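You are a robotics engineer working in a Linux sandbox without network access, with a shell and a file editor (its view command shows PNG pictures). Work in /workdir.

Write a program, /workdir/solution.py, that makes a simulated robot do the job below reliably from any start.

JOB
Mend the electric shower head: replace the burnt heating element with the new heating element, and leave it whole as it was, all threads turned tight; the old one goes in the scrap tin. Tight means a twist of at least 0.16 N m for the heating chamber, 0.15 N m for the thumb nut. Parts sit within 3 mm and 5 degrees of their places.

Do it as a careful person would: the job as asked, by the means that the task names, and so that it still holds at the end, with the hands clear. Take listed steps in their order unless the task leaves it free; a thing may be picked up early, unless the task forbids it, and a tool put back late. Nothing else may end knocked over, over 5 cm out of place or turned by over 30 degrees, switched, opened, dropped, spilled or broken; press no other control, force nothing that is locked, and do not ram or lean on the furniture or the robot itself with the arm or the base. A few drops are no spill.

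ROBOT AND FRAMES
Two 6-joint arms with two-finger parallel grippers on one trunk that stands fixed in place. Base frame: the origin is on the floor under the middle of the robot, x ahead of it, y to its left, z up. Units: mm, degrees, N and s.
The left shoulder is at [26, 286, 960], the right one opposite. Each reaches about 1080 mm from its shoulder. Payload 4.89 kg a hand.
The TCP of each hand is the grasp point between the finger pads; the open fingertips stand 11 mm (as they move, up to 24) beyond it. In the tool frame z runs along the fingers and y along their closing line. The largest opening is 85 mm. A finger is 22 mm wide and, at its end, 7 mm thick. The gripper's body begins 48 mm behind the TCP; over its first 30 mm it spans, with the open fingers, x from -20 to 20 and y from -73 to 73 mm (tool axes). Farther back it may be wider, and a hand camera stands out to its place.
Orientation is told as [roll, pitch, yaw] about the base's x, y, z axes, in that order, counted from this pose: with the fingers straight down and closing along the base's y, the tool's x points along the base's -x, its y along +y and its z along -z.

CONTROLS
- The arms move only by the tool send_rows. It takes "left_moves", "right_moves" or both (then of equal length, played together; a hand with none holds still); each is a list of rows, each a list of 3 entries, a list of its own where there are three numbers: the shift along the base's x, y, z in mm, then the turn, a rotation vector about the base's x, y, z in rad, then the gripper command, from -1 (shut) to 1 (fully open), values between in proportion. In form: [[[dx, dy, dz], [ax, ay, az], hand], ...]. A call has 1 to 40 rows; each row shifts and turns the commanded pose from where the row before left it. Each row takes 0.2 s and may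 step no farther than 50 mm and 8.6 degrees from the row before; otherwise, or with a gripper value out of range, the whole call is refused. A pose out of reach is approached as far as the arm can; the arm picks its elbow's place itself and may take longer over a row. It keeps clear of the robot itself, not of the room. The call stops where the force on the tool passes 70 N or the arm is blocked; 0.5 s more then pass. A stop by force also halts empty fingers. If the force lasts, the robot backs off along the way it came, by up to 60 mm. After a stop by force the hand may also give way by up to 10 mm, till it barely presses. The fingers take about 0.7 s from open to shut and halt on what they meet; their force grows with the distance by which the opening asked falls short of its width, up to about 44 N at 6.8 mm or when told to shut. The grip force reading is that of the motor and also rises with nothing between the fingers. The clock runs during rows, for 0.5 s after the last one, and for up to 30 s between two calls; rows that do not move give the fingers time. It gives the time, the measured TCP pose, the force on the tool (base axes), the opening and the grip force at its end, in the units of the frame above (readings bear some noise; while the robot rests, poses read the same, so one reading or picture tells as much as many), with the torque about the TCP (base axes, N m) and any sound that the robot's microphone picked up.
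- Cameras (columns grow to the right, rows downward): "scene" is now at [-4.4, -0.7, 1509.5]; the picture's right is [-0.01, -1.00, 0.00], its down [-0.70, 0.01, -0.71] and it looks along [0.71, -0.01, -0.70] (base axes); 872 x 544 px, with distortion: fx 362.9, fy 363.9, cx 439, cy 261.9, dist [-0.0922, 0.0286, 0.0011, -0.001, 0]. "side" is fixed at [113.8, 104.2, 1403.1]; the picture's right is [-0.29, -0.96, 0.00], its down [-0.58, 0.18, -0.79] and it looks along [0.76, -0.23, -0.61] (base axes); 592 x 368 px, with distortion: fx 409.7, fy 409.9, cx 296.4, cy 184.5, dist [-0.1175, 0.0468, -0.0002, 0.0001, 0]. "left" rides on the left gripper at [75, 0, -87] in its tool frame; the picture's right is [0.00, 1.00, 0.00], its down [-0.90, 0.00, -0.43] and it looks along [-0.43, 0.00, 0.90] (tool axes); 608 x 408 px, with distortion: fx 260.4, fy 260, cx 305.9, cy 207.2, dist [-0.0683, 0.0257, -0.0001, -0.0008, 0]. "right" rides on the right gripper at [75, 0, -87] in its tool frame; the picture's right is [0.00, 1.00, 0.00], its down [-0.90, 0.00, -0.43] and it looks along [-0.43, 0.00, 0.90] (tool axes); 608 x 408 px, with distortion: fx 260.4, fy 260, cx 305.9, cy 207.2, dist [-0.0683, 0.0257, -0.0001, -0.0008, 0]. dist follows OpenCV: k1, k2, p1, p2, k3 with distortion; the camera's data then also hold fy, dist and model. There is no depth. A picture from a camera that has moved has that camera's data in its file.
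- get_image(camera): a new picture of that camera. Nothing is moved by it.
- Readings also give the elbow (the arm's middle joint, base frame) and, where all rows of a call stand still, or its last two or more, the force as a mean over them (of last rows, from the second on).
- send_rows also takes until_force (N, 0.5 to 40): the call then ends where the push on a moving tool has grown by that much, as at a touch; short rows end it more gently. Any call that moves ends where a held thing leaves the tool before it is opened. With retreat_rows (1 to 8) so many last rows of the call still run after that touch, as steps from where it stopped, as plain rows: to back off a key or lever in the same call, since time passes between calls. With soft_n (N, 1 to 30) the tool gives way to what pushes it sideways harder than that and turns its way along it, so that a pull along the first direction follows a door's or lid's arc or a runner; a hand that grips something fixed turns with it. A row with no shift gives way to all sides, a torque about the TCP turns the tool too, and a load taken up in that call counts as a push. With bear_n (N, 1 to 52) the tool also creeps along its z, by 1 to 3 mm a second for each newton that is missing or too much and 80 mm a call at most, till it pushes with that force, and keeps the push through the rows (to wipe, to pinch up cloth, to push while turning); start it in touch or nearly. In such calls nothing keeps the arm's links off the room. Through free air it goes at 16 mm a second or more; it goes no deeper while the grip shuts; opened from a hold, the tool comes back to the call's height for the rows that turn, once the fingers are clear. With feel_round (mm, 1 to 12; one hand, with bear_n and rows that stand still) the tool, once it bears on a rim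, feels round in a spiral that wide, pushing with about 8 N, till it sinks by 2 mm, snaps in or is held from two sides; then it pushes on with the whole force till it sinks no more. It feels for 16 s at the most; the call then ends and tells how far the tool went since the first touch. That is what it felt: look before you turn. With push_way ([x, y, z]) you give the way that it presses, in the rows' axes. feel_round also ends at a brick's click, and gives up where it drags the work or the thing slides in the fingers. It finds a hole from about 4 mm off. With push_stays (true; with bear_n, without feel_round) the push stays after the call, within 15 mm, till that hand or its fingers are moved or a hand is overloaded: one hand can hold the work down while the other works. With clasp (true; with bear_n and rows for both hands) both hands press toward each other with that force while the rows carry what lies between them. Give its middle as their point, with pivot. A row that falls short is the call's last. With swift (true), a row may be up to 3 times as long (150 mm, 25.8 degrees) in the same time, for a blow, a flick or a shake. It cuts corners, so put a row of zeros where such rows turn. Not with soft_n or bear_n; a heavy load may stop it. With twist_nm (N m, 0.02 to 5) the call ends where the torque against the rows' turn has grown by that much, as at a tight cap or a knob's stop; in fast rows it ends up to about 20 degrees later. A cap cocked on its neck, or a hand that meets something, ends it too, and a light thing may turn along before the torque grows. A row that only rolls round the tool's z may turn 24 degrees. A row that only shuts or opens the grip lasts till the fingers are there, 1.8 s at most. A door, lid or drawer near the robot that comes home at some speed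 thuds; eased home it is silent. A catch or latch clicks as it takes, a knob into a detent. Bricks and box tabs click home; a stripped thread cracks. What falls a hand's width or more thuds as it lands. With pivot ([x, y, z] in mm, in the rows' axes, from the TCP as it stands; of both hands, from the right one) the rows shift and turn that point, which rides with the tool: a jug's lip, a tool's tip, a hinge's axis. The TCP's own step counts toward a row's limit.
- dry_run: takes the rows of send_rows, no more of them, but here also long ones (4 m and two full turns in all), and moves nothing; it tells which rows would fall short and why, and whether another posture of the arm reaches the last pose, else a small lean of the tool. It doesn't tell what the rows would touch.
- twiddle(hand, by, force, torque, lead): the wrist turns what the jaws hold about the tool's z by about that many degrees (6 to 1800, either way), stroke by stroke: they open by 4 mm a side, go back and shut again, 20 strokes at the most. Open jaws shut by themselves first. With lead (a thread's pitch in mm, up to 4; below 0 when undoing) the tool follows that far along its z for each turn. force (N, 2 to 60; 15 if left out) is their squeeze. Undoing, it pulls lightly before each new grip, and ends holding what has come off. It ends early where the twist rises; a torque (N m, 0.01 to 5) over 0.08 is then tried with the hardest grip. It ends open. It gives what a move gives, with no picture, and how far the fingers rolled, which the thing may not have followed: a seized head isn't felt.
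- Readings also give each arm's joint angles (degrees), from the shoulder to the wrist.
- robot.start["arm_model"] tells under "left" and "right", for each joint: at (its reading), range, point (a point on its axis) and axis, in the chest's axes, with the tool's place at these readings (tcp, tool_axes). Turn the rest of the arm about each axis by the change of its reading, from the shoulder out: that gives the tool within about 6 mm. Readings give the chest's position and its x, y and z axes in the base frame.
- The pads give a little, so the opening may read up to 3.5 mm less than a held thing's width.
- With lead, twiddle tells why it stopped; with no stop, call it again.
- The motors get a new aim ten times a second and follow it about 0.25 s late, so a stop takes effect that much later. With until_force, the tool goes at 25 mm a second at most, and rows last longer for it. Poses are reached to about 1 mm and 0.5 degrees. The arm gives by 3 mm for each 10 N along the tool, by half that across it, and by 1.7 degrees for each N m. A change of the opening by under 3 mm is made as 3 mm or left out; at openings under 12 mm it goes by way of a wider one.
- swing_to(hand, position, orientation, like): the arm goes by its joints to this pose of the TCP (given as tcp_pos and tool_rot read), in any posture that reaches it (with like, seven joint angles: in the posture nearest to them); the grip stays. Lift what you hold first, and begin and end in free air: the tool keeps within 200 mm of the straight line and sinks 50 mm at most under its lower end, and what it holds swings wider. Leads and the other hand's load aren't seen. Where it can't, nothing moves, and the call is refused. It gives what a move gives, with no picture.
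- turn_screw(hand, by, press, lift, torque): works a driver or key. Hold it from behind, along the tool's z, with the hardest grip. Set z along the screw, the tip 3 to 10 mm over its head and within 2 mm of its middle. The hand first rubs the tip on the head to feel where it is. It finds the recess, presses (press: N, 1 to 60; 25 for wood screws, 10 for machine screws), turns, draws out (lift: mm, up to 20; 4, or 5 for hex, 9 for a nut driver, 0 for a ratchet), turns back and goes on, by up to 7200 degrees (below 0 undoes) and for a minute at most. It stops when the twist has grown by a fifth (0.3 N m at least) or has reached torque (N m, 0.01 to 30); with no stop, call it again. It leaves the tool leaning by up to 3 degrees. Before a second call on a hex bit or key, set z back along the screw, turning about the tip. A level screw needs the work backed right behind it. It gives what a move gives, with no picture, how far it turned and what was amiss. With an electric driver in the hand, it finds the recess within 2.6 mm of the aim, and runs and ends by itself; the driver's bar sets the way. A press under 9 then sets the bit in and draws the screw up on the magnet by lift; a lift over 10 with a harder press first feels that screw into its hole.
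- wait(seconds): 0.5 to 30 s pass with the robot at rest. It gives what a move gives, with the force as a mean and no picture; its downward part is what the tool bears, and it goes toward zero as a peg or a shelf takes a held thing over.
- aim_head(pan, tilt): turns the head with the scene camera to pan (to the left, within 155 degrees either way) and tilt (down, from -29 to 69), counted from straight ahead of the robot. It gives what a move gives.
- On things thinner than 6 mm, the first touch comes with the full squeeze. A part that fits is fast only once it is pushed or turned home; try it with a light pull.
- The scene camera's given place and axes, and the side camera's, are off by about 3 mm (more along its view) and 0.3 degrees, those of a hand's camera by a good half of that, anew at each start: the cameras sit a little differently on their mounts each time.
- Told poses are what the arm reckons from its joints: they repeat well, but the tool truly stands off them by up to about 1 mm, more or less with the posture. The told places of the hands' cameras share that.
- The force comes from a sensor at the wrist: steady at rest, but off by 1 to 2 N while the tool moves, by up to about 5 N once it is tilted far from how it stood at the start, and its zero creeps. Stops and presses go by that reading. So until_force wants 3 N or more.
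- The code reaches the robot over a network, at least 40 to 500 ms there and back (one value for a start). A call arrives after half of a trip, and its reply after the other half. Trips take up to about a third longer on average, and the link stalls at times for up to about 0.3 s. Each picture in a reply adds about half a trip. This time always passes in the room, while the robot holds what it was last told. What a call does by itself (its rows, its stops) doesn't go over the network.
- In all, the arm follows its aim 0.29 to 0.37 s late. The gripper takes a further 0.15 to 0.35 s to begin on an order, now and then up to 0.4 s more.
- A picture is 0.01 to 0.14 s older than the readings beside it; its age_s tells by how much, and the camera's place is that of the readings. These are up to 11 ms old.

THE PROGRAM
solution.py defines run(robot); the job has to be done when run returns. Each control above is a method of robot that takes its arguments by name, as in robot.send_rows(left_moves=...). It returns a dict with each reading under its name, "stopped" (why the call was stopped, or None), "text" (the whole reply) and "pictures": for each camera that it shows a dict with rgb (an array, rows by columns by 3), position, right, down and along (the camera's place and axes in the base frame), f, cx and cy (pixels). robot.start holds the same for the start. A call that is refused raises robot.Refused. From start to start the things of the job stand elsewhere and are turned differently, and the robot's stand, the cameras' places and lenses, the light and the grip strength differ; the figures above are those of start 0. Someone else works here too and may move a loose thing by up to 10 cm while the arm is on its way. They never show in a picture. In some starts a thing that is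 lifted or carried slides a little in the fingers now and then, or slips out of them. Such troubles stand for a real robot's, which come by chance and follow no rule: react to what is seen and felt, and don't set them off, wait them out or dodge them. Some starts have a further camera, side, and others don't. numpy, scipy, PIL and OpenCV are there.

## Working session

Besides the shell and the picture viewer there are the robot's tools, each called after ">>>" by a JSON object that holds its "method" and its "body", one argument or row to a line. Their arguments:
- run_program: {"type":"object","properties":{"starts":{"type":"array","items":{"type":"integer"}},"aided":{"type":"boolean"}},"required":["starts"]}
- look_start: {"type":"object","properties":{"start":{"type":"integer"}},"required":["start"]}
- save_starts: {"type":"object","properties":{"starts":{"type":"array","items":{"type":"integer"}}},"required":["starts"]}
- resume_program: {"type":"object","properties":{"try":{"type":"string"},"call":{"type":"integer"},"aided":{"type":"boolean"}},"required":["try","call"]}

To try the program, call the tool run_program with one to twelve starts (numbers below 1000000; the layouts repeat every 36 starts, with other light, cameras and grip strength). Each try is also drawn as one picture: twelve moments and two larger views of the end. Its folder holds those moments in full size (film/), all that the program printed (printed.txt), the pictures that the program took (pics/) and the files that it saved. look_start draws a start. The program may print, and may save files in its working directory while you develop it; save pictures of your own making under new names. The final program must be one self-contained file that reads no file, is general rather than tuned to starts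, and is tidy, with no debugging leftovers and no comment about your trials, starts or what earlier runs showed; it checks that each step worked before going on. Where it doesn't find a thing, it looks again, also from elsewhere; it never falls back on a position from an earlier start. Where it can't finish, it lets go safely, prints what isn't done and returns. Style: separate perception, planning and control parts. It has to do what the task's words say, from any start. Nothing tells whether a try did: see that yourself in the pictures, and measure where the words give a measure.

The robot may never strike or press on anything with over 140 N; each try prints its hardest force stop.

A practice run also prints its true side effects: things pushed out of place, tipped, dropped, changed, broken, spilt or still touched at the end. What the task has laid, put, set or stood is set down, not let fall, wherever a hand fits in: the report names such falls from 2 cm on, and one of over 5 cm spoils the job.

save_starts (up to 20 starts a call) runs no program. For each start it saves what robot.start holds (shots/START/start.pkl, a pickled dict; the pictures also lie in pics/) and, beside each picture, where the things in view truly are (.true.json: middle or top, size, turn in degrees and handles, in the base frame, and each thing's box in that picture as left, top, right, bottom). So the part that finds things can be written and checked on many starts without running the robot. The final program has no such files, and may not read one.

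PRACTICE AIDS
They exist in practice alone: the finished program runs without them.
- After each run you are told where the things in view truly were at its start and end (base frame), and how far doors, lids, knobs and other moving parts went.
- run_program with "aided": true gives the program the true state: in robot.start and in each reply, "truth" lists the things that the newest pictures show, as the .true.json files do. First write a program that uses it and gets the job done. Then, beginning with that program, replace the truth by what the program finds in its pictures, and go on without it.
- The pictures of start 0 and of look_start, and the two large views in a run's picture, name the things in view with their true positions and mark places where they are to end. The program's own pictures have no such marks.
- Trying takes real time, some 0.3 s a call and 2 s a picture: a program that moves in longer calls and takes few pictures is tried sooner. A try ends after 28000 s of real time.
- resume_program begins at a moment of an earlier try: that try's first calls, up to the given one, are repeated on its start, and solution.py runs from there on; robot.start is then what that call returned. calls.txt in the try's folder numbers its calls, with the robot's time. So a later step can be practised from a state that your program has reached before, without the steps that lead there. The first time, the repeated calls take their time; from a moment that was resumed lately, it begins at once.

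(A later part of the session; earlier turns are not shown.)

View /workdir/v/m1.png

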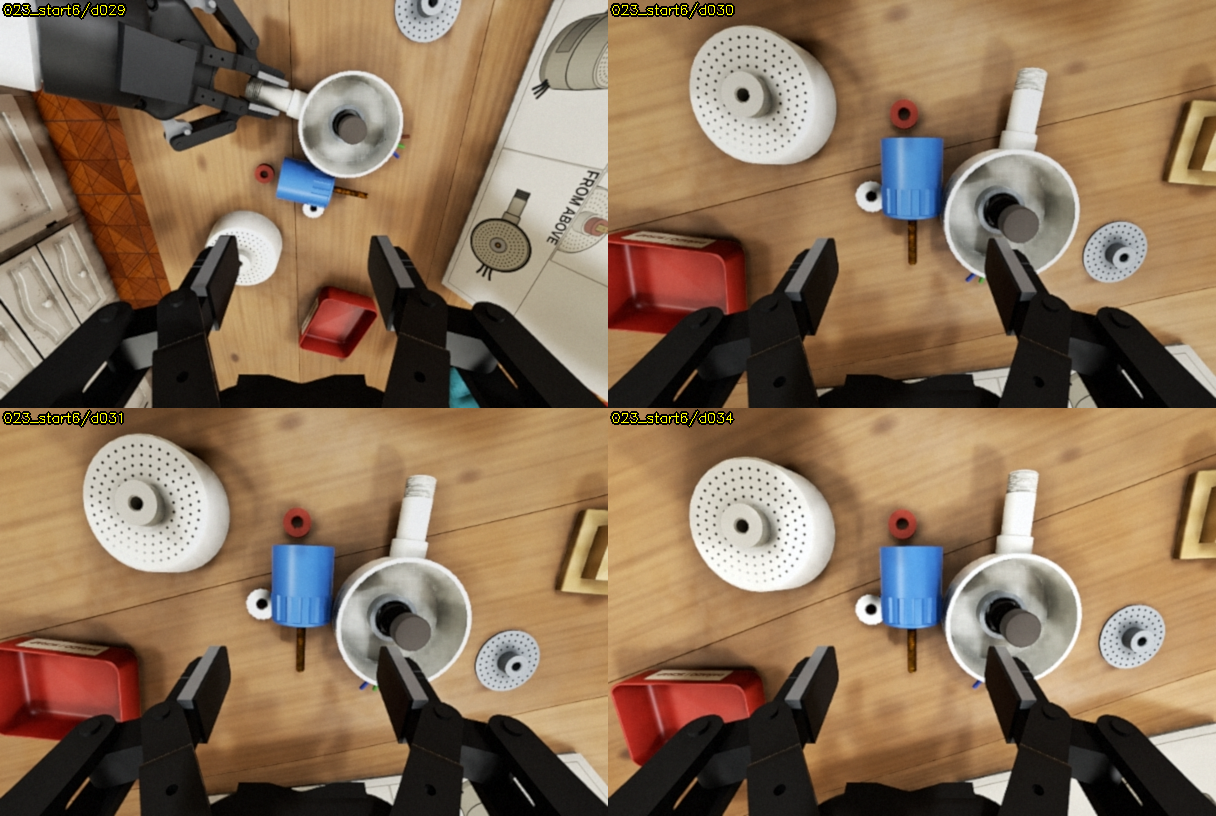

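```bash
cd /workdir; ls; wc -l src/*.py; cat mk.sh; ls runs 2>/dev/null | tail -5
```

```text
__pycache__
ba.py
ba2.py
cam.py
cl.sh
ctx.sh
dev
ds.py
dset.py
lib.py
lib0.py
lib1.py
mk.sh
mont.py
pics
runs
shots
slides.py
sm.sh
solution.py
src
start0
t_a.py
t_b.py
t_c.py
t_col.py
t_d.py
t_e.py
t_f.py
t_fh.py
t_fh2.py
t_fh3.py
t_fp.py
t_fp2.py
t_fp3.py
t_g.py
t_h.py
t_held.py
t_held2.py
t_ho.py
t_hold.py
t_i.py
t_j.py
t_k.py
t_kin.py
t_lean.py
t_ly.py
t_ly2.py
t_mem.py
t_mv.py
t_or.py
t_over.py
t_plan.py
t_reach.py
t_rp.py
t_sl.py
t_sv.py
t_tp.py
t_v.py
t_v2.py
v
  133 src/10_base.py
  216 src/20_things.py
  169 src/30_see.py
  136 src/33_shape.py
  200 src/35_find.py
   66 src/38_table.py
  105 src/40_kin.py
  188 src/45_plan.py
  191 src/50_control.py
  541 src/60_job.py
 1945 total
#!/bin/bash
# mk.sh [dev files...]
cd /workdir; cat src/*.py > solution.py; for f in "$@"; do cat dev/$f.py >> solution.py; done; python3 -m py_compile solution.py && wc -l solution.py
023_start4
023_start5
023_start6
023_start7
023_start9
```

```bash
cd /workdir; cat src/10_base.py src/20_things.py
```

```text
"""Mend the electric shower head: swap its burnt heating element for the new one.

The left hand holds the shower head by its inlet pipe. The right hand unscrews the thumb nut, lays
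the loose parts out on the table, unscrews the heating chamber, swaps the elements and builds the
head up again. Units are mm, degrees, N and N m, in the robot's base frame.

Parts of this file: geometry, the things of the job, perception, planning, control, the job.
"""
from contextlib import suppress
from copy import copy
from dataclasses import dataclass, field, replace
from itertools import chain, product

import cv2
import numpy as np
from scipy import ndimage
from scipy.optimize import least_squares
from scipy.spatial.distance import cdist
from scipy.spatial.transform import Rotation

# ======================================================================================
# Geometry
# ======================================================================================

UP = np.array([0.0, 0.0, 1.0])
LEFTWARD = np.array([0.0, 1.0, 0.0])
FINGERS_DOWN = np.diag([-1.0, 1.0, -1.0])
FINGER_WIDTH = 22.0
WRIST_RANGE = 166.0     # how far the last joint is turned either way


def turn(axis, degrees):
    """Rotation matrix about an axis."""
    axis = np.asarray(axis, float)
    return Rotation.from_rotvec(axis / np.linalg.norm(axis) * np.radians(degrees)).as_matrix()


def tool_axes(yaw, pitch=0.0, roll=0.0):
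    """The tool's x, y and z axes (as columns) for an orientation as the robot tells it."""
    return Rotation.from_euler("xyz", [roll, pitch, yaw], degrees=True).as_matrix() @ FINGERS_DOWN


def heading(degrees):
    """Level unit vector (x, y)."""
    return np.array([np.cos(np.radians(degrees)), np.sin(np.radians(degrees))])


def bearing(vector):
    return float(np.degrees(np.arctan2(vector[1], vector[0])))


def wrap(degrees, period=360.0):
    return (degrees + period / 2) % period - period / 2


def at(xy, z):
    return np.array([xy[0], xy[1], z], float)


def distance(a, b):
    """Distance as seen from above."""
    return float(np.hypot(a[0] - b[0], a[1] - b[1]))


def ring(radius, z, count=24):
    angles = np.linspace(0, 2 * np.pi, count, endpoint=False)
    return np.stack([radius * np.cos(angles), radius * np.sin(angles), np.full(count, float(z))], 1)


def grid(centre, half_x, half_y, step):
    x, y = np.meshgrid(np.arange(-half_x, half_x + 1e-6, step), np.arange(-half_y, half_y + 1e-6, step), indexing="ij")
    return np.stack([x + centre[0], y + centre[1]], -1)


def finger_reach(opening):
    """How far the fingertips stand beyond the TCP: they swing forward as they shut."""
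    return float(np.sqrt(57.0 ** 2 - (opening / 2 - 5.4) ** 2) - 32.3)


@dataclass(frozen=True, eq=False)
class Pose:
    """Where the TCP is, and the tool's axes (as columns)."""
    position: np.ndarray
    axes: np.ndarray

    @classmethod
    def upright(cls, xy, z, yaw):
        return cls(at(xy, z), tool_axes(yaw))

    @property
    def yaw(self):
        return bearing(self.axes[:, 1]) - 90.0

    def point(self, local):
        return self.position + np.asarray(local, float) @ self.axes.T

    def local(self, point):
        return (point - self.position) @ self.axes

    def carrying(self, pose):
        """A pose that is given in this one's frame."""
        return Pose(self.point(pose.position), self.axes @ pose.axes)

    def shifted(self, shift):
        return Pose(self.position + shift, self.axes)

    def raised(self, height):
        return self.shifted(UP * height)

    def at_least(self, z):
        """Raised to a level, unless it is higher."""
        return self.raised(max(z - self.position[2], 0.0))

    def advanced(self, length):
        """Shifted along the fingers."""
        return self.shifted(self.axes[:, 2] * length)

    def turned(self, axis, degrees, pivot):
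        rotation = turn(axis, degrees)
        return Pose(pivot + rotation @ (self.position - pivot), rotation @ self.axes)


class Failure(Exception):
    """The job cannot be finished."""


class Setback(Exception):
    """Something was not as expected, and the step has to be tried afresh."""


class Blocked(Setback):
    """A hand did not get where it should."""


# ======================================================================================
# The things of the job
# ======================================================================================

TABLE_Z = 740.0
PIPE_HEIGHT, PIPE_RADIUS, PIPE_START, PIPE_END = 28.0, 10.5, 64.0, 106.0
PIPE_GRIP, PIPE_OPENING = 84.0, 40.0
BODY_RADIUS, BODY_HEIGHT = 50.0, 50.0
STUD_RADIUS, STUD_TOP = 4.0, 116.0
SOCKET_TOP, RING_TOP = 22.0, 26.0
FACE_ROOF = 32.0    # depth of the spray face's hollow
BLOCK_SIDE, BLOCK_BASE, BLOCK_STEP, BLOCK_TOP, ELEMENT_IN_BLOCK = 69.5, 8.0, 44.0, 20.0, 9.0
TIN_LENGTH, TIN_WIDTH, TIN_RIM, TIN_FLOOR = 120.0, 90.0, 32.0, 3.5
CLUTTER_HEIGHT = 90.0
LEAFLET_AREA, LEAFLET_HEIGHT, LEAFLET_SLOPE = 200.0 ** 2, 275.0, 2.0     # it leans away from its front edge


@dataclass(frozen=True)
class Part:
    """A round part of the shower head. Heights are counted from its own foot."""
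    name: str
    steps: tuple            # its outline, as (radius, from height, to height) of stacked cylinders
    seat: float             # height of its foot over the table when it is fitted
    width: float            # diameter where the fingers take it
    tips: float             # height of the fingertips when they hold it
    squeeze: float = 0.0    # opening asked of the fingers while they hold it
    pitch: float = 0.0      # of its thread
    thread: float = 0.0     # how far it rises before it leaves its thread
    pace: float = 0.0       # how far it is screwed on in one row
    least_twist: float = 0.0
    twist: float = 0.0      # what it is tightened to
    stands: bool = True     # on its own foot

    @property
    def radius(self):
        return max(step[0] for step in self.steps)

    @property
    def height(self):
        return max(step[2] for step in self.steps)

    @property
    def hang(self):
        """How far its foot is beyond the TCP when it is held."""
        return self.tips + finger_reach(self.width)

    @property
    def on_its_side(self):
        """Its pose in the frame of a spot on which it lies."""
        radius, low, high = max(self.steps)
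        return Pose(np.array([-(low + high) / 2, 0.0, radius]), turn(LEFTWARD, 90))

    @property
    def strokes(self):
        """How many strokes of the wrist are ample for its thread."""
        return int(self.thread / self.pitch * 180 / WRIST_RANGE) + 5


NUT = Part("thumb nut", ((12.8, 0, 14),), seat=106, width=25.3, tips=2.0,
           pitch=1.25, thread=8.0, pace=14.0, least_twist=0.15, twist=0.24)
SEAL = Part("seal ring", ((11.4, 0, 8),), seat=98, width=22.9, tips=2.0, squeeze=18.0)
FACE = Part("spray face", ((50, 0, 18), (47.5, 18, 36), (14.3, 36, 48)), seat=50, width=28.7, tips=38.5)
SIEVE = Part("sieve disc", ((32, 0, 3), (10.8, 3, 14)), seat=70, width=21.5, tips=5.5)
CHAMBER = Part("heating chamber", ((24, 0, 58), (STUD_RADIUS, 58, 104)), seat=12, width=47.5, tips=44.0,
               pitch=3.0, thread=6.0, pace=9.0, least_twist=0.16, twist=0.25)
OLD = Part("burnt heating element", ((7, 0, 9), (12.4, 9, 53)), seat=13, width=24.8, tips=38.0, stands=False)
NEW = replace(OLD, name="new heating element")
PARTS = (NUT, SEAL, FACE, SIEVE, CHAMBER, OLD, NEW)


@dataclass(eq=False)
class Spot:
    """Where a thing is on the table, and how it is turned."""
    xy: np.ndarray
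    yaw: float = 0.0
    lying: bool = False

    @property
    def pose(self):
        return Pose(at(self.xy, TABLE_Z), turn(UP, self.yaw))

    def point(self, along, across, height):
        return self.pose.point((along, across, height))

    def move_to(self, other):
        """Take another's place. Returns how far a point a hand's width from the middle has come by that, at most."""
        shift = distance(self.xy, other.xy) + abs(wrap(other.yaw - self.yaw))
        self.xy, self.yaw = other.xy, other.yaw
        return shift


@dataclass(eq=False)
class Grasp:
    """How a part sits in the fingers, with its foot at a point of the tool's frame."""
    part: Part
    foot: np.ndarray
    lean: float = 0.0       # how far the fingers point ahead of straight down while the part is upright
    spin: float = 0.0       # the part's yaw less the tool's

    @classmethod
    def planned(cls, part, lean=0.0):
        """Upright fingers take a part in their middle, leaning ones nearer to their lower corner."""
        from_tips = (5.0 * np.sign(lean), 0.0, part.tips + FINGER_WIDTH / 2 * abs(np.sin(np.radians(lean))))
        return cls(part, UP * finger_reach(part.width) + turn(LEFTWARD, lean) @ from_tips, lean)

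    def taken(self, tool, pose):
        """As it has come out for a part in a pose. The fingers centre it along their closing line only."""
        return replace(self, foot=tool.local(pose.position) * (1, 0, 1), spin=pose.yaw - tool.yaw)

    @property
    def in_hand(self):
        """The part's pose in the tool's frame."""
        return Pose(self.foot, turn(LEFTWARD, self.lean) @ FINGERS_DOWN)

    def pose(self, tool):
        """The part's own pose, for a pose of the tool."""
        return tool.carrying(self.in_hand)

    def around(self, pose, yaw):
        """The tool's pose, with some yaw, that holds the part in a pose."""
        axes = pose.axes @ turn(UP, bearing(at(heading(yaw + 90), 0) @ pose.axes) - 90) @ self.in_hand.axes.T
        return Pose(pose.position - axes @ self.foot, axes)

    def upright(self, xy, height, yaw):
        """The tool's pose that stands the part upright with its foot so high over the table."""
        return self.around(Spot(xy).pose.raised(height), yaw)

    def balls(self):
        """Balls (x, y, z, radius in the tool's frame) that cover the part."""
        balls = []
        for radius, low, high in self.part.steps:
            size = min(radius, 8.0)
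            for height in np.linspace(low + size, max(high - size, low + size), 1 + int((high - low) / 16)):
                balls += [(*centre, size + 1.0) for centre in self.in_hand.point(ring(radius - size, height, 1 + int(radius / 3)))]
        return np.array(balls)


@dataclass(eq=False)
class Layout:
    """All that is known of the table and the things on it. The head's yaw is the way its pipe points."""
    table: object = None
    head: Spot = None
    block: Spot = None
    tin: Spot = None
    home: np.ndarray = None     # where the head is to be worked on
    fitted: list = field(default_factory=lambda: [OLD, CHAMBER, SIEVE, FACE, SEAL, NUT])
    laid: dict = field(default_factory=dict)
    in_block: list = field(default_factory=lambda: [NEW])
    in_tin: list = field(default_factory=list)

    @property
    def head_top(self):
        return max([BODY_HEIGHT] + [part.seat + part.height for part in self.fitted])

    @property
    def tallest(self):
        """The height of the tallest thing that can be shifted on the table."""
        return max([self.head_top, ELEMENT_IN_BLOCK + NEW.height] + [part.height for part in self.laid])

    def has(self, part):
        """Whether it is known where a part rests."""
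        return any(part in place for place in (self.fitted, self.laid, self.in_block, self.in_tin))

    def pose_of(self, part):
        """Of a part that is in the head, in the block or on the table."""
        if part in self.fitted:
            return self.head.pose.raised(part.seat)
        if part in self.in_block:
            return self.block.pose.raised(ELEMENT_IN_BLOCK)
        spot = self.laid[part]
        return spot.pose.carrying(part.on_its_side) if spot.lying else spot.pose

    def take(self, part):
        """Note that a part has been taken from where it rested."""
        self.laid.pop(part, None)
        for parts in (self.fitted, self.in_block):
            if part in parts:
                parts.remove(part)

    def map_clutter(self):
        self.table.sort_out([(self.head.xy, 125), (self.block.xy, 65), (self.tin.xy, 100)])

    def places(self, but=None):
        """Where the things stand that have been found."""
        return [spot.xy for spot in (self.head, self.block, self.tin, *self.laid.values()) if spot and spot is not but]

    def obstacles(self, but=()):
        return np.concatenate([self.posts(but), self.table.clutter])

    def posts(self, but=()):
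        """Upright cylinders (x, y, radius, top) that cover the things of the job, but for those named."""
        def stack(xy, foot, part):
            return [(*xy, radius, TABLE_Z + foot + high) for radius, _, high in part.steps if part not in but]

        def post(spot, along, across, radius, height):
            return (*spot.point(along, across, 0)[:2], radius, TABLE_Z + height)

        posts = [post(self.head, 0, 0, BODY_RADIUS, BODY_HEIGHT), post(self.head, -60, 0, 16, 36)]
        if "pipe" not in but:
            posts += [post(self.head, along, 0, 14, PIPE_HEIGHT + 13) for along in (56, 70, 84, 98)]
        for part in self.fitted:
            posts += stack(self.head.xy, part.seat, part)
        for part, spot in self.laid.items():
            if not spot.lying:
                posts += stack(spot.xy, 0, part)
            elif part not in but:
                posts.append(post(spot, 0, 0, 0.75 * part.height, 2 * part.radius))
        posts += [post(self.block, 0, 0, BLOCK_SIDE * 0.71, BLOCK_BASE), post(self.block, 0, 0, BLOCK_STEP * 0.71, BLOCK_TOP)]
        for part in self.in_block:
            posts += stack(self.block.xy, ELEMENT_IN_BLOCK, part)
        for side in (-0.5, 0.5):
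            for share in np.linspace(-0.5, 0.5, 15):
                posts += [post(self.tin, share * TIN_LENGTH, side * TIN_WIDTH, 3, TIN_RIM),
                          post(self.tin, side * TIN_LENGTH, share * TIN_WIDTH, 3, TIN_RIM)]
        return np.array(posts)
```

```bash
cd /workdir; cat src/60_job.py
```

```text
# ======================================================================================
# The job
# ======================================================================================

class Bench:
    """The robot at its table: it gets the hands about, and keeps track of where the things are."""
    LEFT_REST = Pose.upright((450, 420), 1080, 0)
    OVERVIEW = 305.0    # height of the TCP over the table at which the hand passes over everything
    HOVER = 42.0        # height of the TCP over a thing that is looked at

    def __init__(self, robot):
        self.rig = Rig(robot)
        self.left, self.right = self.rig.arms["left"], self.rig.arms["right"]
        self.layout = Layout(TableMap())
        self.planner = Planner(self.layout, self.rig.arms)
        self.grasp = None
        self.attempt = 0

    # ---- getting about ----

    def go(self, goal):
        """Take the right hand, with what it holds, through free air to a pose."""
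        corners = self.planner.route(self.right, goal, self.grasp)
        if corners is None:
            raise Blocked("the right hand has no free way")
        self.right.move(corners, 32.0 if self.grasp else 45.0)

    def go_left(self, goal):
        """Take the left hand to a pose high over the table."""
        self.left.move(self.planner.route(self.left, goal, wanted=35.0) or [goal])

    def rise(self, height, step=15.0):
        """Take the right hand straight up to a height over the table."""
        self.right.move([self.right.aim.at_least(TABLE_Z + height)], step)

    def foot_height(self):
        """Of the held part, over the table."""
        return self.right.pose.point(self.grasp.foot)[2] - TABLE_Z

    def hold_head(self):
        """Take the head by its pipe, while the right hand's camera watches from above."""
        head, before = self.layout.head, copy(self.layout.head)
        pose = self.near_pipe(self.planner.work_poses())
        seen = self.see_head(self.look())
        self.close_on_pipe(seen and pose.turned(UP, head.yaw - before.yaw, before.pose.position).shifted(at(head.xy - before.xy, 0)))

    def draw_back(self):
        """Slide the head to where both hands can work on it, with the right hand out of the way."""
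        layout, left = self.layout, self.left
        self.go(self.planner.lookout(layout.tin.xy, 0, self.grasp) or self.right.aim)
        self.close_on_pipe(self.near_pipe([self.right.pose]))
        start, layout.head.xy = layout.head.xy, layout.home
        left.move([left.aim.shifted(at(layout.home - start, 0))], 5.0)
        self.release_head()

    def near_pipe(self, right_poses):
        """Bring the open left hand near the pipe, and give the pose to take it in."""
        self.left.open(PIPE_OPENING)
        pose, corners = self.planner.way_to_pipe(right_poses)
        self.left.move(corners)
        return pose

    def close_on_pipe(self, pose):
        if not pose or self.left.feel(pose, 12.0) or not self.left.grip(2 * PIPE_RADIUS):
            self.release_head()
            self.seek_head()
            raise Setback("the shower head's pipe was not where it had been")

    def release_head(self):
        """Let go of the pipe, and take the left hand out of the way."""
        left = self.left
        if left.held_width or left.opening < PIPE_OPENING:
            left.open(PIPE_OPENING)
        if left.pose.position[2] < TABLE_Z + STUD_TOP + HEADROOM:
            left.move([stand_off(left.aim)], 15.0)
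        self.go_left(self.LEFT_REST)

    # ---- looking ----

    def look(self):
        """A view from the right hand. It also tells how a held part sits in the fingers."""
        view = self.rig.look("right")
        if self.grasp:
            self.grasp = find_held(view, self.grasp) or self.grasp
            return view.past(self.grasp)
        return view

    def views_of(self, xy, sides):
        """Views of a place from above, from one side after another."""
        for side in sides:
            pose = self.planner.lookout(xy, side, self.grasp)
            if pose and self.planner.route(self.right, pose, self.grasp):
                self.go(pose)
                yield self.look()

    def seek(self, name, near, find):
        """Look for a thing round a place, and then all over the table; find(view, tiles) gives its spot or None."""
        tiles = self.layout.table.tiles()
        elsewhere = sorted(self.layout.table.tiles(4 * TILE), key=lambda xy: distance(xy, near))
        for count, xy in enumerate([near, near] + elsewhere):
            if count == 1:
                self.release_head()
            for view in self.views_of(xy, ((0, 100, -100), (180, 50, -50), (0,))[min(count, 2)]):
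                spot = find(view, tiles[np.linalg.norm(tiles - xy, axis=1) < (150 if count == 0 else 220)])
                if spot:
                    return spot
        raise Failure(f"the {name} is nowhere to be seen")

    def seek_thing(self, name, shape, spot):
        others = self.layout.places(but=spot)
        spot.move_to(self.seek(name, spot.xy, lambda view, tiles: find_within([view], shape, tiles, others)))

    def seek_head(self):
        head, fitted = self.layout.head, self.layout.fitted
        head.move_to(self.seek("shower head", head.xy, lambda view, tiles: find_head(view, tiles, fitted)))

    def seek_part(self, part, near):
        """Find a part that is somewhere on the table. What one view shows, another has to bear out."""
        def find(view, tiles):
            first = find_part(view.between(self.layout.posts()), part, tiles)
            for other in self.views_of(first.xy, (-70, 70, 180)) if first else ():
                second = find_part(other.between(self.layout.posts()), part, [first.xy])
                if second and distance(first.xy, second.xy) < 10:
                    return second
            return None

        self.layout.take(part)
        self.layout.laid[part] = self.seek(part.name, near, find)

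    def see_head(self, view):
        """Correct the head's place, and tell whether it is seen there."""
        seen = find_near(view, with_pipe(self.layout.fitted), self.layout.head)
        if seen:
            self.layout.head.move_to(seen)
        return bool(seen)

    def hover(self, shape, spot, pose_over):
        """Bring the right hand over a thing, correct its place, and tell whether it is seen there."""
        for _ in range(3):
            self.go(pose_over())
            seen = find_near(self.look(), shape, spot)
            if not seen or spot.move_to(seen) < 5.0:
                return bool(seen)
        return False

    def survey(self):
        """Find the table and the things on it."""
        layout, table = self.layout, self.layout.table
        views = self.rig.first_views()
        table.add(views)
        head = find_within(views, head_shape(layout.fitted), table.tiles())
        middle = head.xy if head else table.tiles().mean(0)
        outward = self.planner.outward(middle)
        self.left.move([self.LEFT_REST])
        self.right.move([Pose.upright(middle - 130 * heading(outward), TABLE_Z + self.OVERVIEW, outward)])
        self.rig.face(middle)
        views += [self.rig.look("scene"), self.look()]
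        table.add(views[-2:])
        layout.head = find_within(views, head_shape(layout.fitted), table.tiles()) or Spot(middle)
        layout.block = find_within(views, BLOCK, table.tiles(), layout.places()) or Spot(middle)
        layout.tin = find_within(views, TIN, table.tiles(), layout.places()) or Spot(middle)
        layout.map_clutter()
        self.seek_head()
        self.measure_head()
        self.seek_thing("spare element", BLOCK, layout.block)
        self.seek_thing("scrap tin", TIN, layout.tin)
        layout.map_clutter()

    def measure_head(self):
        """Look at the head from all round, which also tells how the camera sits on the hand."""
        layout, head, views = self.layout, self.layout.head, []
        middle = self.planner.outward(head.xy) - 10
        layout.home = self.planner.within_reach(head.xy, 225)
        for height, side in ((220, -45), (220, 135), (160, 45), (160, -135)):
            self.go(Pose.upright(layout.home, TABLE_Z + height, middle + side))
            views.append(self.look())
        layout.table.add(views)
        views = [view for view in views if self.see_head(view)]
        if len(views) < 3:
            raise Setback("the shower head was not seen from all round")
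        spot, self.rig.mount = calibrate(views, head, layout.fitted)
        head.move_to(spot)

    def see_in_tin(self):
        """Whether something lies in the scrap tin, as seen from where the hand is or else from other sides."""
        tin = self.layout.tin
        for view in chain([self.look()], self.views_of(tin.xy, (0, 60, -60))):
            seen = find_near(view, TIN, tin)
            if seen and lies_in_tin(view, seen):
                return True
        return False

    def locate(self, part):
        """Find a part that has got away below the right hand."""
        layout, xy = self.layout, self.right.pose.position[:2]
        if distance(xy, layout.head.xy) < 30 and find_seated(self.look(), layout.head, part) is not None:
            layout.fitted.append(part)
        elif part is NEW and distance(xy, layout.block.xy) < 30 and find_near(self.look(), SPARE, layout.block):
            layout.in_block.append(part)
        elif part is OLD and distance(xy, layout.tin.xy) < 150 and self.see_in_tin():
            layout.in_tin.append(part)
        else:
            self.seek_part(part, xy)


class Repair(Bench):
    """Takes the shower head apart, swaps the element and builds the head up again."""
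    TRIES = 6
    MEETING = Spot(np.array([660.0, -80.0])).pose.raised(280.0)     # where one hand passes a part to the other
    SPOTS_CLOSE_BY = sorted(grid((0, 0), 1.8, 1.8, 0.9).reshape(-1, 2), key=np.linalg.norm)[:21]

    def run(self):
        outer = (NUT, SEAL, FACE, SIEVE, CHAMBER)
        steps = ([("take off", part, self.lay_aside) for part in outer]
                 + [("scrap", OLD, self.scrap), ("plug in", NEW, self.plug_in)]
                 + [("put back", part, self.put_on) for part in reversed(outer)])
        try:
            self.persist(self.survey)
            while steps:
                self.persist(self.bring, *steps[0][1:])
                steps.pop(0)
        except Exception as error:
            print(f"Stopped: {error}. Not done: " + ", ".join(f"{verb} the {part.name}" for verb, part, _ in steps) + ".")
        self.withdraw()

    def persist(self, step, *arguments):
        """Do a step, and after a setback do it afresh."""
        setback = None
        for self.attempt in range(self.TRIES):
            try:
                if setback:
                    self.get_clear(isinstance(setback, Blocked))
                return step(*arguments)
            except Setback as error:
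                print(f"Setback: {error}.")
                setback = error
        raise Failure(setback)

    def get_clear(self, blocked):
        """Lift the right hand clear, with a part only if that is loose. If a way was blocked, clear the left hand away."""
        right = self.right
        if self.grasp and (not right.held_width or self.grasp.part in self.layout.fitted):
            right.open(self.grasp.part.width + 16)
            self.grasp = None
        self.rise(self.layout.tallest + HEADROOM + (self.grasp.foot[2] if self.grasp else self.HOVER))
        if blocked:
            self.release_head()

    def withdraw(self):
        """Put down what is still held, and take both hands clear."""
        with suppress(Exception):
            self.get_clear(False)
            if self.grasp:
                self.lay_aside(self.grasp.part)
        with suppress(Exception):
            if self.right.held_width:
                self.right.feel(self.right.aim.raised(-self.foot_height() - 5), 4.0)
                self.let_go(self.layout.tallest)
        with suppress(Exception):
            self.release_head()
        with suppress(Exception):
            self.rise(220.0)

    def bring(self, part, deliver):
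        """Take a part from wherever it is, and deliver it."""
        layout = self.layout
        if not self.grasp and not layout.has(part):
            self.locate(part)
        if part in layout.fitted:
            self.take_off(part)
        elif part in layout.laid or part in layout.in_block:
            self.pick_up(part)
        if self.grasp and abs(self.grasp.lean) > 45:
            self.stand_up(part)
        while self.grasp and self.grasp.lean:
            self.lay_aside(part)
            self.pick_up(part)
        if self.grasp:
            deliver(part)

    # ---- taking and letting go ----

    def close_on(self, grasp, pose):
        """Go down round a part that is in some pose, and take it."""
        right, part = self.right, grasp.part
        if right.feel(grasp.around(pose, right.aim.yaw), 8.0):
            raise Setback(f"the fingers met something over the {part.name}")
        if not right.grip(part.width, part.squeeze):
            right.open(part.width + 16)
            raise Setback(f"the fingers missed the {part.name}")
        self.grasp = grasp.taken(right.pose, pose)

    def let_go(self, top):
        """Open the fingers, and rise over a height."""
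        self.right.open(self.grasp.part.width + 16)
        self.grasp = None
        self.rise(top + self.HOVER, 20.0)

    def stand_up(self, part):
        """Have the left hand hold a part that was taken lying, so that the right one can take it from above."""
        left, right, upright = self.left, self.right, Grasp.planned(part)
        beside = Pose(self.MEETING.point((0, 0, part.tips - 20)), tool_axes(-45, -105))
        yaw = 45 if self.grasp.lean > 0 else -135
        self.go(self.grasp.around(self.MEETING, yaw))
        left.open(part.width + 30)
        self.go_left(beside.advanced(-90))
        if left.feel(beside, 8.0) or not left.grip(part.width):
            raise Blocked(f"the left hand missed the {part.name}")
        right.open(part.width + 20)
        self.grasp = None
        right.move([right.aim.advanced(-60), upright.around(self.MEETING.raised(90), yaw)])
        self.close_on(upright, self.MEETING)
        left.open(part.width + 30)
        left.move([beside.advanced(-90)])
        self.go_left(self.LEFT_REST)

    # ---- at the table ----

    def over_part(self, part):
        """Bring the open right hand over a part, and give the grasp to take it in."""
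        layout, spare, grasp = self.layout, part in self.layout.in_block, None
        spot = layout.block if spare else layout.laid[part]

        def pose_over():
            nonlocal grasp
            grasp, yaw, room = self.planner.way_to_take(part, spot.lying, self.right.aim.yaw + 30 * self.attempt)
            if (room < 12 or grasp.lean) and self.left.held_width:
                self.release_head()
                return pose_over()
            return grasp.around(layout.pose_of(part), yaw).raised(part.height + 10 + self.HOVER - part.hang)

        if self.hover(BLOCK if spare else part_shape(part, spot.lying), spot, pose_over):
            return grasp
        if spare:
            self.seek_thing(part.name, BLOCK, spot)
        else:
            self.seek_part(part, spot.xy)
        raise Setback(f"the {part.name} was not where it had been")

    def lay_aside(self, part):
        spot = self.planner.resting_place(self.grasp)
        self.go(self.grasp.upright(spot.xy, HEADROOM + 4, spot.yaw))
        self.look()
        if not self.right.feel(self.grasp.upright(spot.xy, -9, spot.yaw), 3.5, 2.5) or self.foot_height() > 9:
            raise Setback(f"the {part.name} did not meet the table")
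        spot = self.layout.laid[part] = Spot(spot.xy, spot.yaw + self.grasp.spin)
        self.let_go(part.height + 10)
        if not find_near(self.look(), SHAPES[part], spot):
            self.seek_part(part, spot.xy)

    def pick_up(self, part):
        """Take a part from the table or, the spare element, from its block."""
        layout, right = self.layout, self.right
        spare = part in layout.in_block
        right.open(part.width + 24)
        self.close_on(self.over_part(part), layout.pose_of(part))
        layout.take(part)
        right.move([right.aim.raised(HEADROOM)], 6.0)
        if spare:
            right.move([right.aim.raised(38)], 15.0)
            slot = find_near(self.look(), SLOT, layout.block) or layout.block
            self.grasp.spin = slot.yaw - right.pose.yaw

    def scrap(self, part):
        right, tin = self.right, self.layout.tin
        if not self.hover(TIN, tin, lambda: self.planner.tin_pose(self.grasp).raised(70 + 12 * self.attempt)):
            self.seek_thing("scrap tin", TIN, tin)
            raise Setback("the scrap tin was not where it had been")
        pose = self.planner.tin_pose(self.grasp)
        self.go(pose.raised(70))
        right.move([pose.raised(14)], 15.0)
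        right.feel(pose.raised(-12), 3.5, 2.0)
        if not find_near(self.look(), TIN, tin):
            raise Setback("the scrap tin was not under the hand")
        self.let_go(right.aim.position[2] - TABLE_Z + 40)
        if not self.see_in_tin():
            raise Setback(f"the {part.name} was not seen in the scrap tin")
        self.layout.in_tin.append(part)

    # ---- at the head ----

    def over_head(self, part, yaws=None, prefer=None):
        """Have the left hand hold the head, and bring the right one over it, turned so that it can go down to a part's seat."""
        layout, newly_held = self.layout, not self.left.held_width

        def pose_over(yaws, prefer):
            grasp = self.grasp or Grasp.planned(part)
            over = layout.head_top + (HEADROOM if self.grasp else self.HOVER - part.hang)
            yaw, _ = self.planner.best_yaw(lambda yaw: [grasp.upright(layout.head.xy, height, yaw) for height in (over, part.seat)],
                                           part.width + 18, but=PARTS, yaws=yaws, prefer=prefer)
            return grasp.upright(layout.head.xy, over, yaw)

        if newly_held:
            if not self.planner.can_work():
                self.draw_back()
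            self.go(pose_over(layout.head.yaw + np.array([90.0, -90.0]), None))
            self.hold_head()
        self.go(pose_over(yaws, prefer))
        view = self.look()
        if newly_held or FACE not in layout.fitted:     # the face has too much play to tell a small shift by
            self.see_head(view)

    def take_off(self, part):
        """Free a part from the head and lift it clear."""
        layout = self.layout
        self.right.open(part.width + 18)
        self.over_head(part)
        if part.pitch:
            self.unscrew(part)
        else:
            self.close_on(Grasp.planned(part), layout.pose_of(part))
        layout.take(part)
        self.right.nudge(12.0, 2.0, 0)
        self.rise(layout.head_top + HEADROOM + self.grasp.foot[2], 12.0)

    def regrip(self, part, rise, clockwise):
        """Open, turn the wrist as far as it goes one way, and take a part again that stands so high over its seat."""
        right = self.right
        right.open(part.width + 14)
        self.grasp = None
        right.roll(right.roll_room()[0 if clockwise else 1])
        right.tare()
        self.close_on(Grasp.planned(part), self.layout.head.pose.raised(part.seat + rise))

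    def unscrew(self, part):
        right, rise = self.right, 0.0
        for stroke in range(part.strokes):
            self.regrip(part, min(rise, part.thread), clockwise=True)
            if stroke == 0:
                right.roll(30.0, step=5.0)
            turn_by = right.roll_room()[1]
            right.roll(turn_by, part.pitch * turn_by / 360, 18.0)
            rise += part.pitch * turn_by / 360
            if rise > part.thread - 1.5 * part.pitch and not right.tug():
                return
        raise Setback(f"the {part.name} did not come off its thread")

    def lower_into_place(self, yaw, rim, has_gone_in):
        """Lower the held part past a rim till it rests, there and at spots close by, till has_gone_in(count of tries)."""
        right, part, head = self.right, self.grasp.part, self.layout.head
        right.tare()
        if right.feel(self.grasp.upright(head.xy, rim + 10, yaw), 6.0):
            raise Setback(f"the {part.name} met something over its place")
        for count, offset in enumerate(self.SPOTS_CLOSE_BY):
            right.move([self.grasp.upright(head.xy + offset, rim + 5, yaw)], 12.0)
            right.feel(self.grasp.upright(head.xy + offset, part.seat + part.thread - 9, yaw), 4.0, 2.5)
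            if has_gone_in(count):
                return
            right.nudge(4.0, 4.0, 0)
        if part is not NEW:     # set down and taken afresh, it sits true in the fingers; an element cannot stand on its blade
            self.get_clear(False)
            self.lay_aside(part)
        raise Setback(f"the {part.name} did not go into its place")

    def leave_fitted(self, part):
        """Let go of a part on the head, and see that it does not stand proud."""
        self.let_go(self.layout.head_top)
        rise = find_seated(self.look(), self.layout.head, part)
        if rise is not None and rise > 3.5:
            raise Setback(f"the {part.name} was not down on its seat")

    def plug_in(self, part):
        """The element's blade goes into a slot that runs along the pipe."""
        right, head = self.right, self.layout.head
        self.over_head(part, head.yaw - self.grasp.spin + np.array([0.0, 180.0]))
        yaw = right.aim.yaw + wrap(head.yaw - self.grasp.spin - right.aim.yaw, 180)
        self.lower_into_place(yaw, SOCKET_TOP, lambda count: self.foot_height() < SOCKET_TOP - 4
                              or self.wind_in(91 if self.attempt or count > 4 else 21))
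        self.rig.heard = ""
        for _ in range(16):
            right.nudge(-1.5, still=3)
            if right.lift > (20.0 if "snap" in self.rig.heard else 32.0):
                break
        right.ease()
        if "snap" not in self.rig.heard and not right.tug():
            raise Setback(f"the {part.name} did not snap in")
        self.layout.fitted.append(part)
        self.leave_fitted(part)

    def wind_in(self, reach):
        """Turn the element to and fro on the socket's rim, with a light push, and tell whether its blade drops in."""
        right, start, turned = self.right, self.foot_height(), 0
        least, most = right.roll_room()
        least = int(np.clip(-reach, least, most - 2 * reach))
        for goal in (2, -2, *range(-7, least - 1, -7), *range(0, least + 2 * reach + 1, 7)):
            right.roll(goal - turned, step=0.5 if abs(goal) == 2 else 1.2 if abs(goal - turned) < 10 else 4.0, bear_n=5.0)
            turned = goal
            if self.foot_height() < start - 3.0 or abs(right.twist) > 0.2:
                right.untwist()
                return True
        return False

    def put_on(self, part):
        layout, right = self.layout, self.right
        rim = {CHAMBER: RING_TOP, FACE: STUD_TOP - FACE_ROOF, NUT: STUD_TOP + 3}.get(part, STUD_TOP)
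        if part.pitch:
            self.over_head(part, [self.planner.turned_back(layout.head.xy)])
            self.lower_into_place(right.aim.yaw, rim, lambda _: self.catch_thread(part))
        else:
            self.over_head(part, prefer=layout.head.yaw - self.grasp.spin)
            self.lower_into_place(right.aim.yaw, rim, lambda _: self.foot_height() < (rim + part.seat) / 2)
        layout.fitted.append(part)
        if part.pitch:
            self.screw_on(part)
        self.leave_fitted(part)

    def catch_thread(self, part):
        """Turn a part clockwise with a light push, and tell whether its thread has taken."""
        self.right.roll(self.right.roll_room()[0], step=part.pace, bear_n=4.0, twist_nm=0.11)
        return self.right.tug()

    def screw_on(self, part):
        right, rise = self.right, part.thread - part.pitch * WRIST_RANGE / 180
        for _ in range(part.strokes):
            self.regrip(part, max(rise, 0.0), clockwise=False)
            turn_by = right.roll_room()[0]
            if right.roll(turn_by, part.pitch * turn_by / 360, part.pace, twist_nm=0.11) and self.tighten(part):
                return
            rise += part.pitch * turn_by / 360
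        raise Setback(f"the {part.name} did not come tight")

    def tighten(self, part):
        """Turn on in small steps, and tell whether the twist has come well over what is asked for."""
        right, most = self.right, 0.0
        for count in range(60):
            if right.roll_room()[0] > -3:
                self.regrip(part, 0.0, clockwise=False)
            right.roll(-3.0, still=3)
            most = max(most, right.twist)
            slipping = right.twist < most - 0.07
            if most > part.twist or slipping and most > part.least_twist + 0.07:
                return True
            if count > 10 and most < 0.08:
                return False
        return most > part.least_twist + 0.03


def run(robot):
    Repair(robot).run()
```

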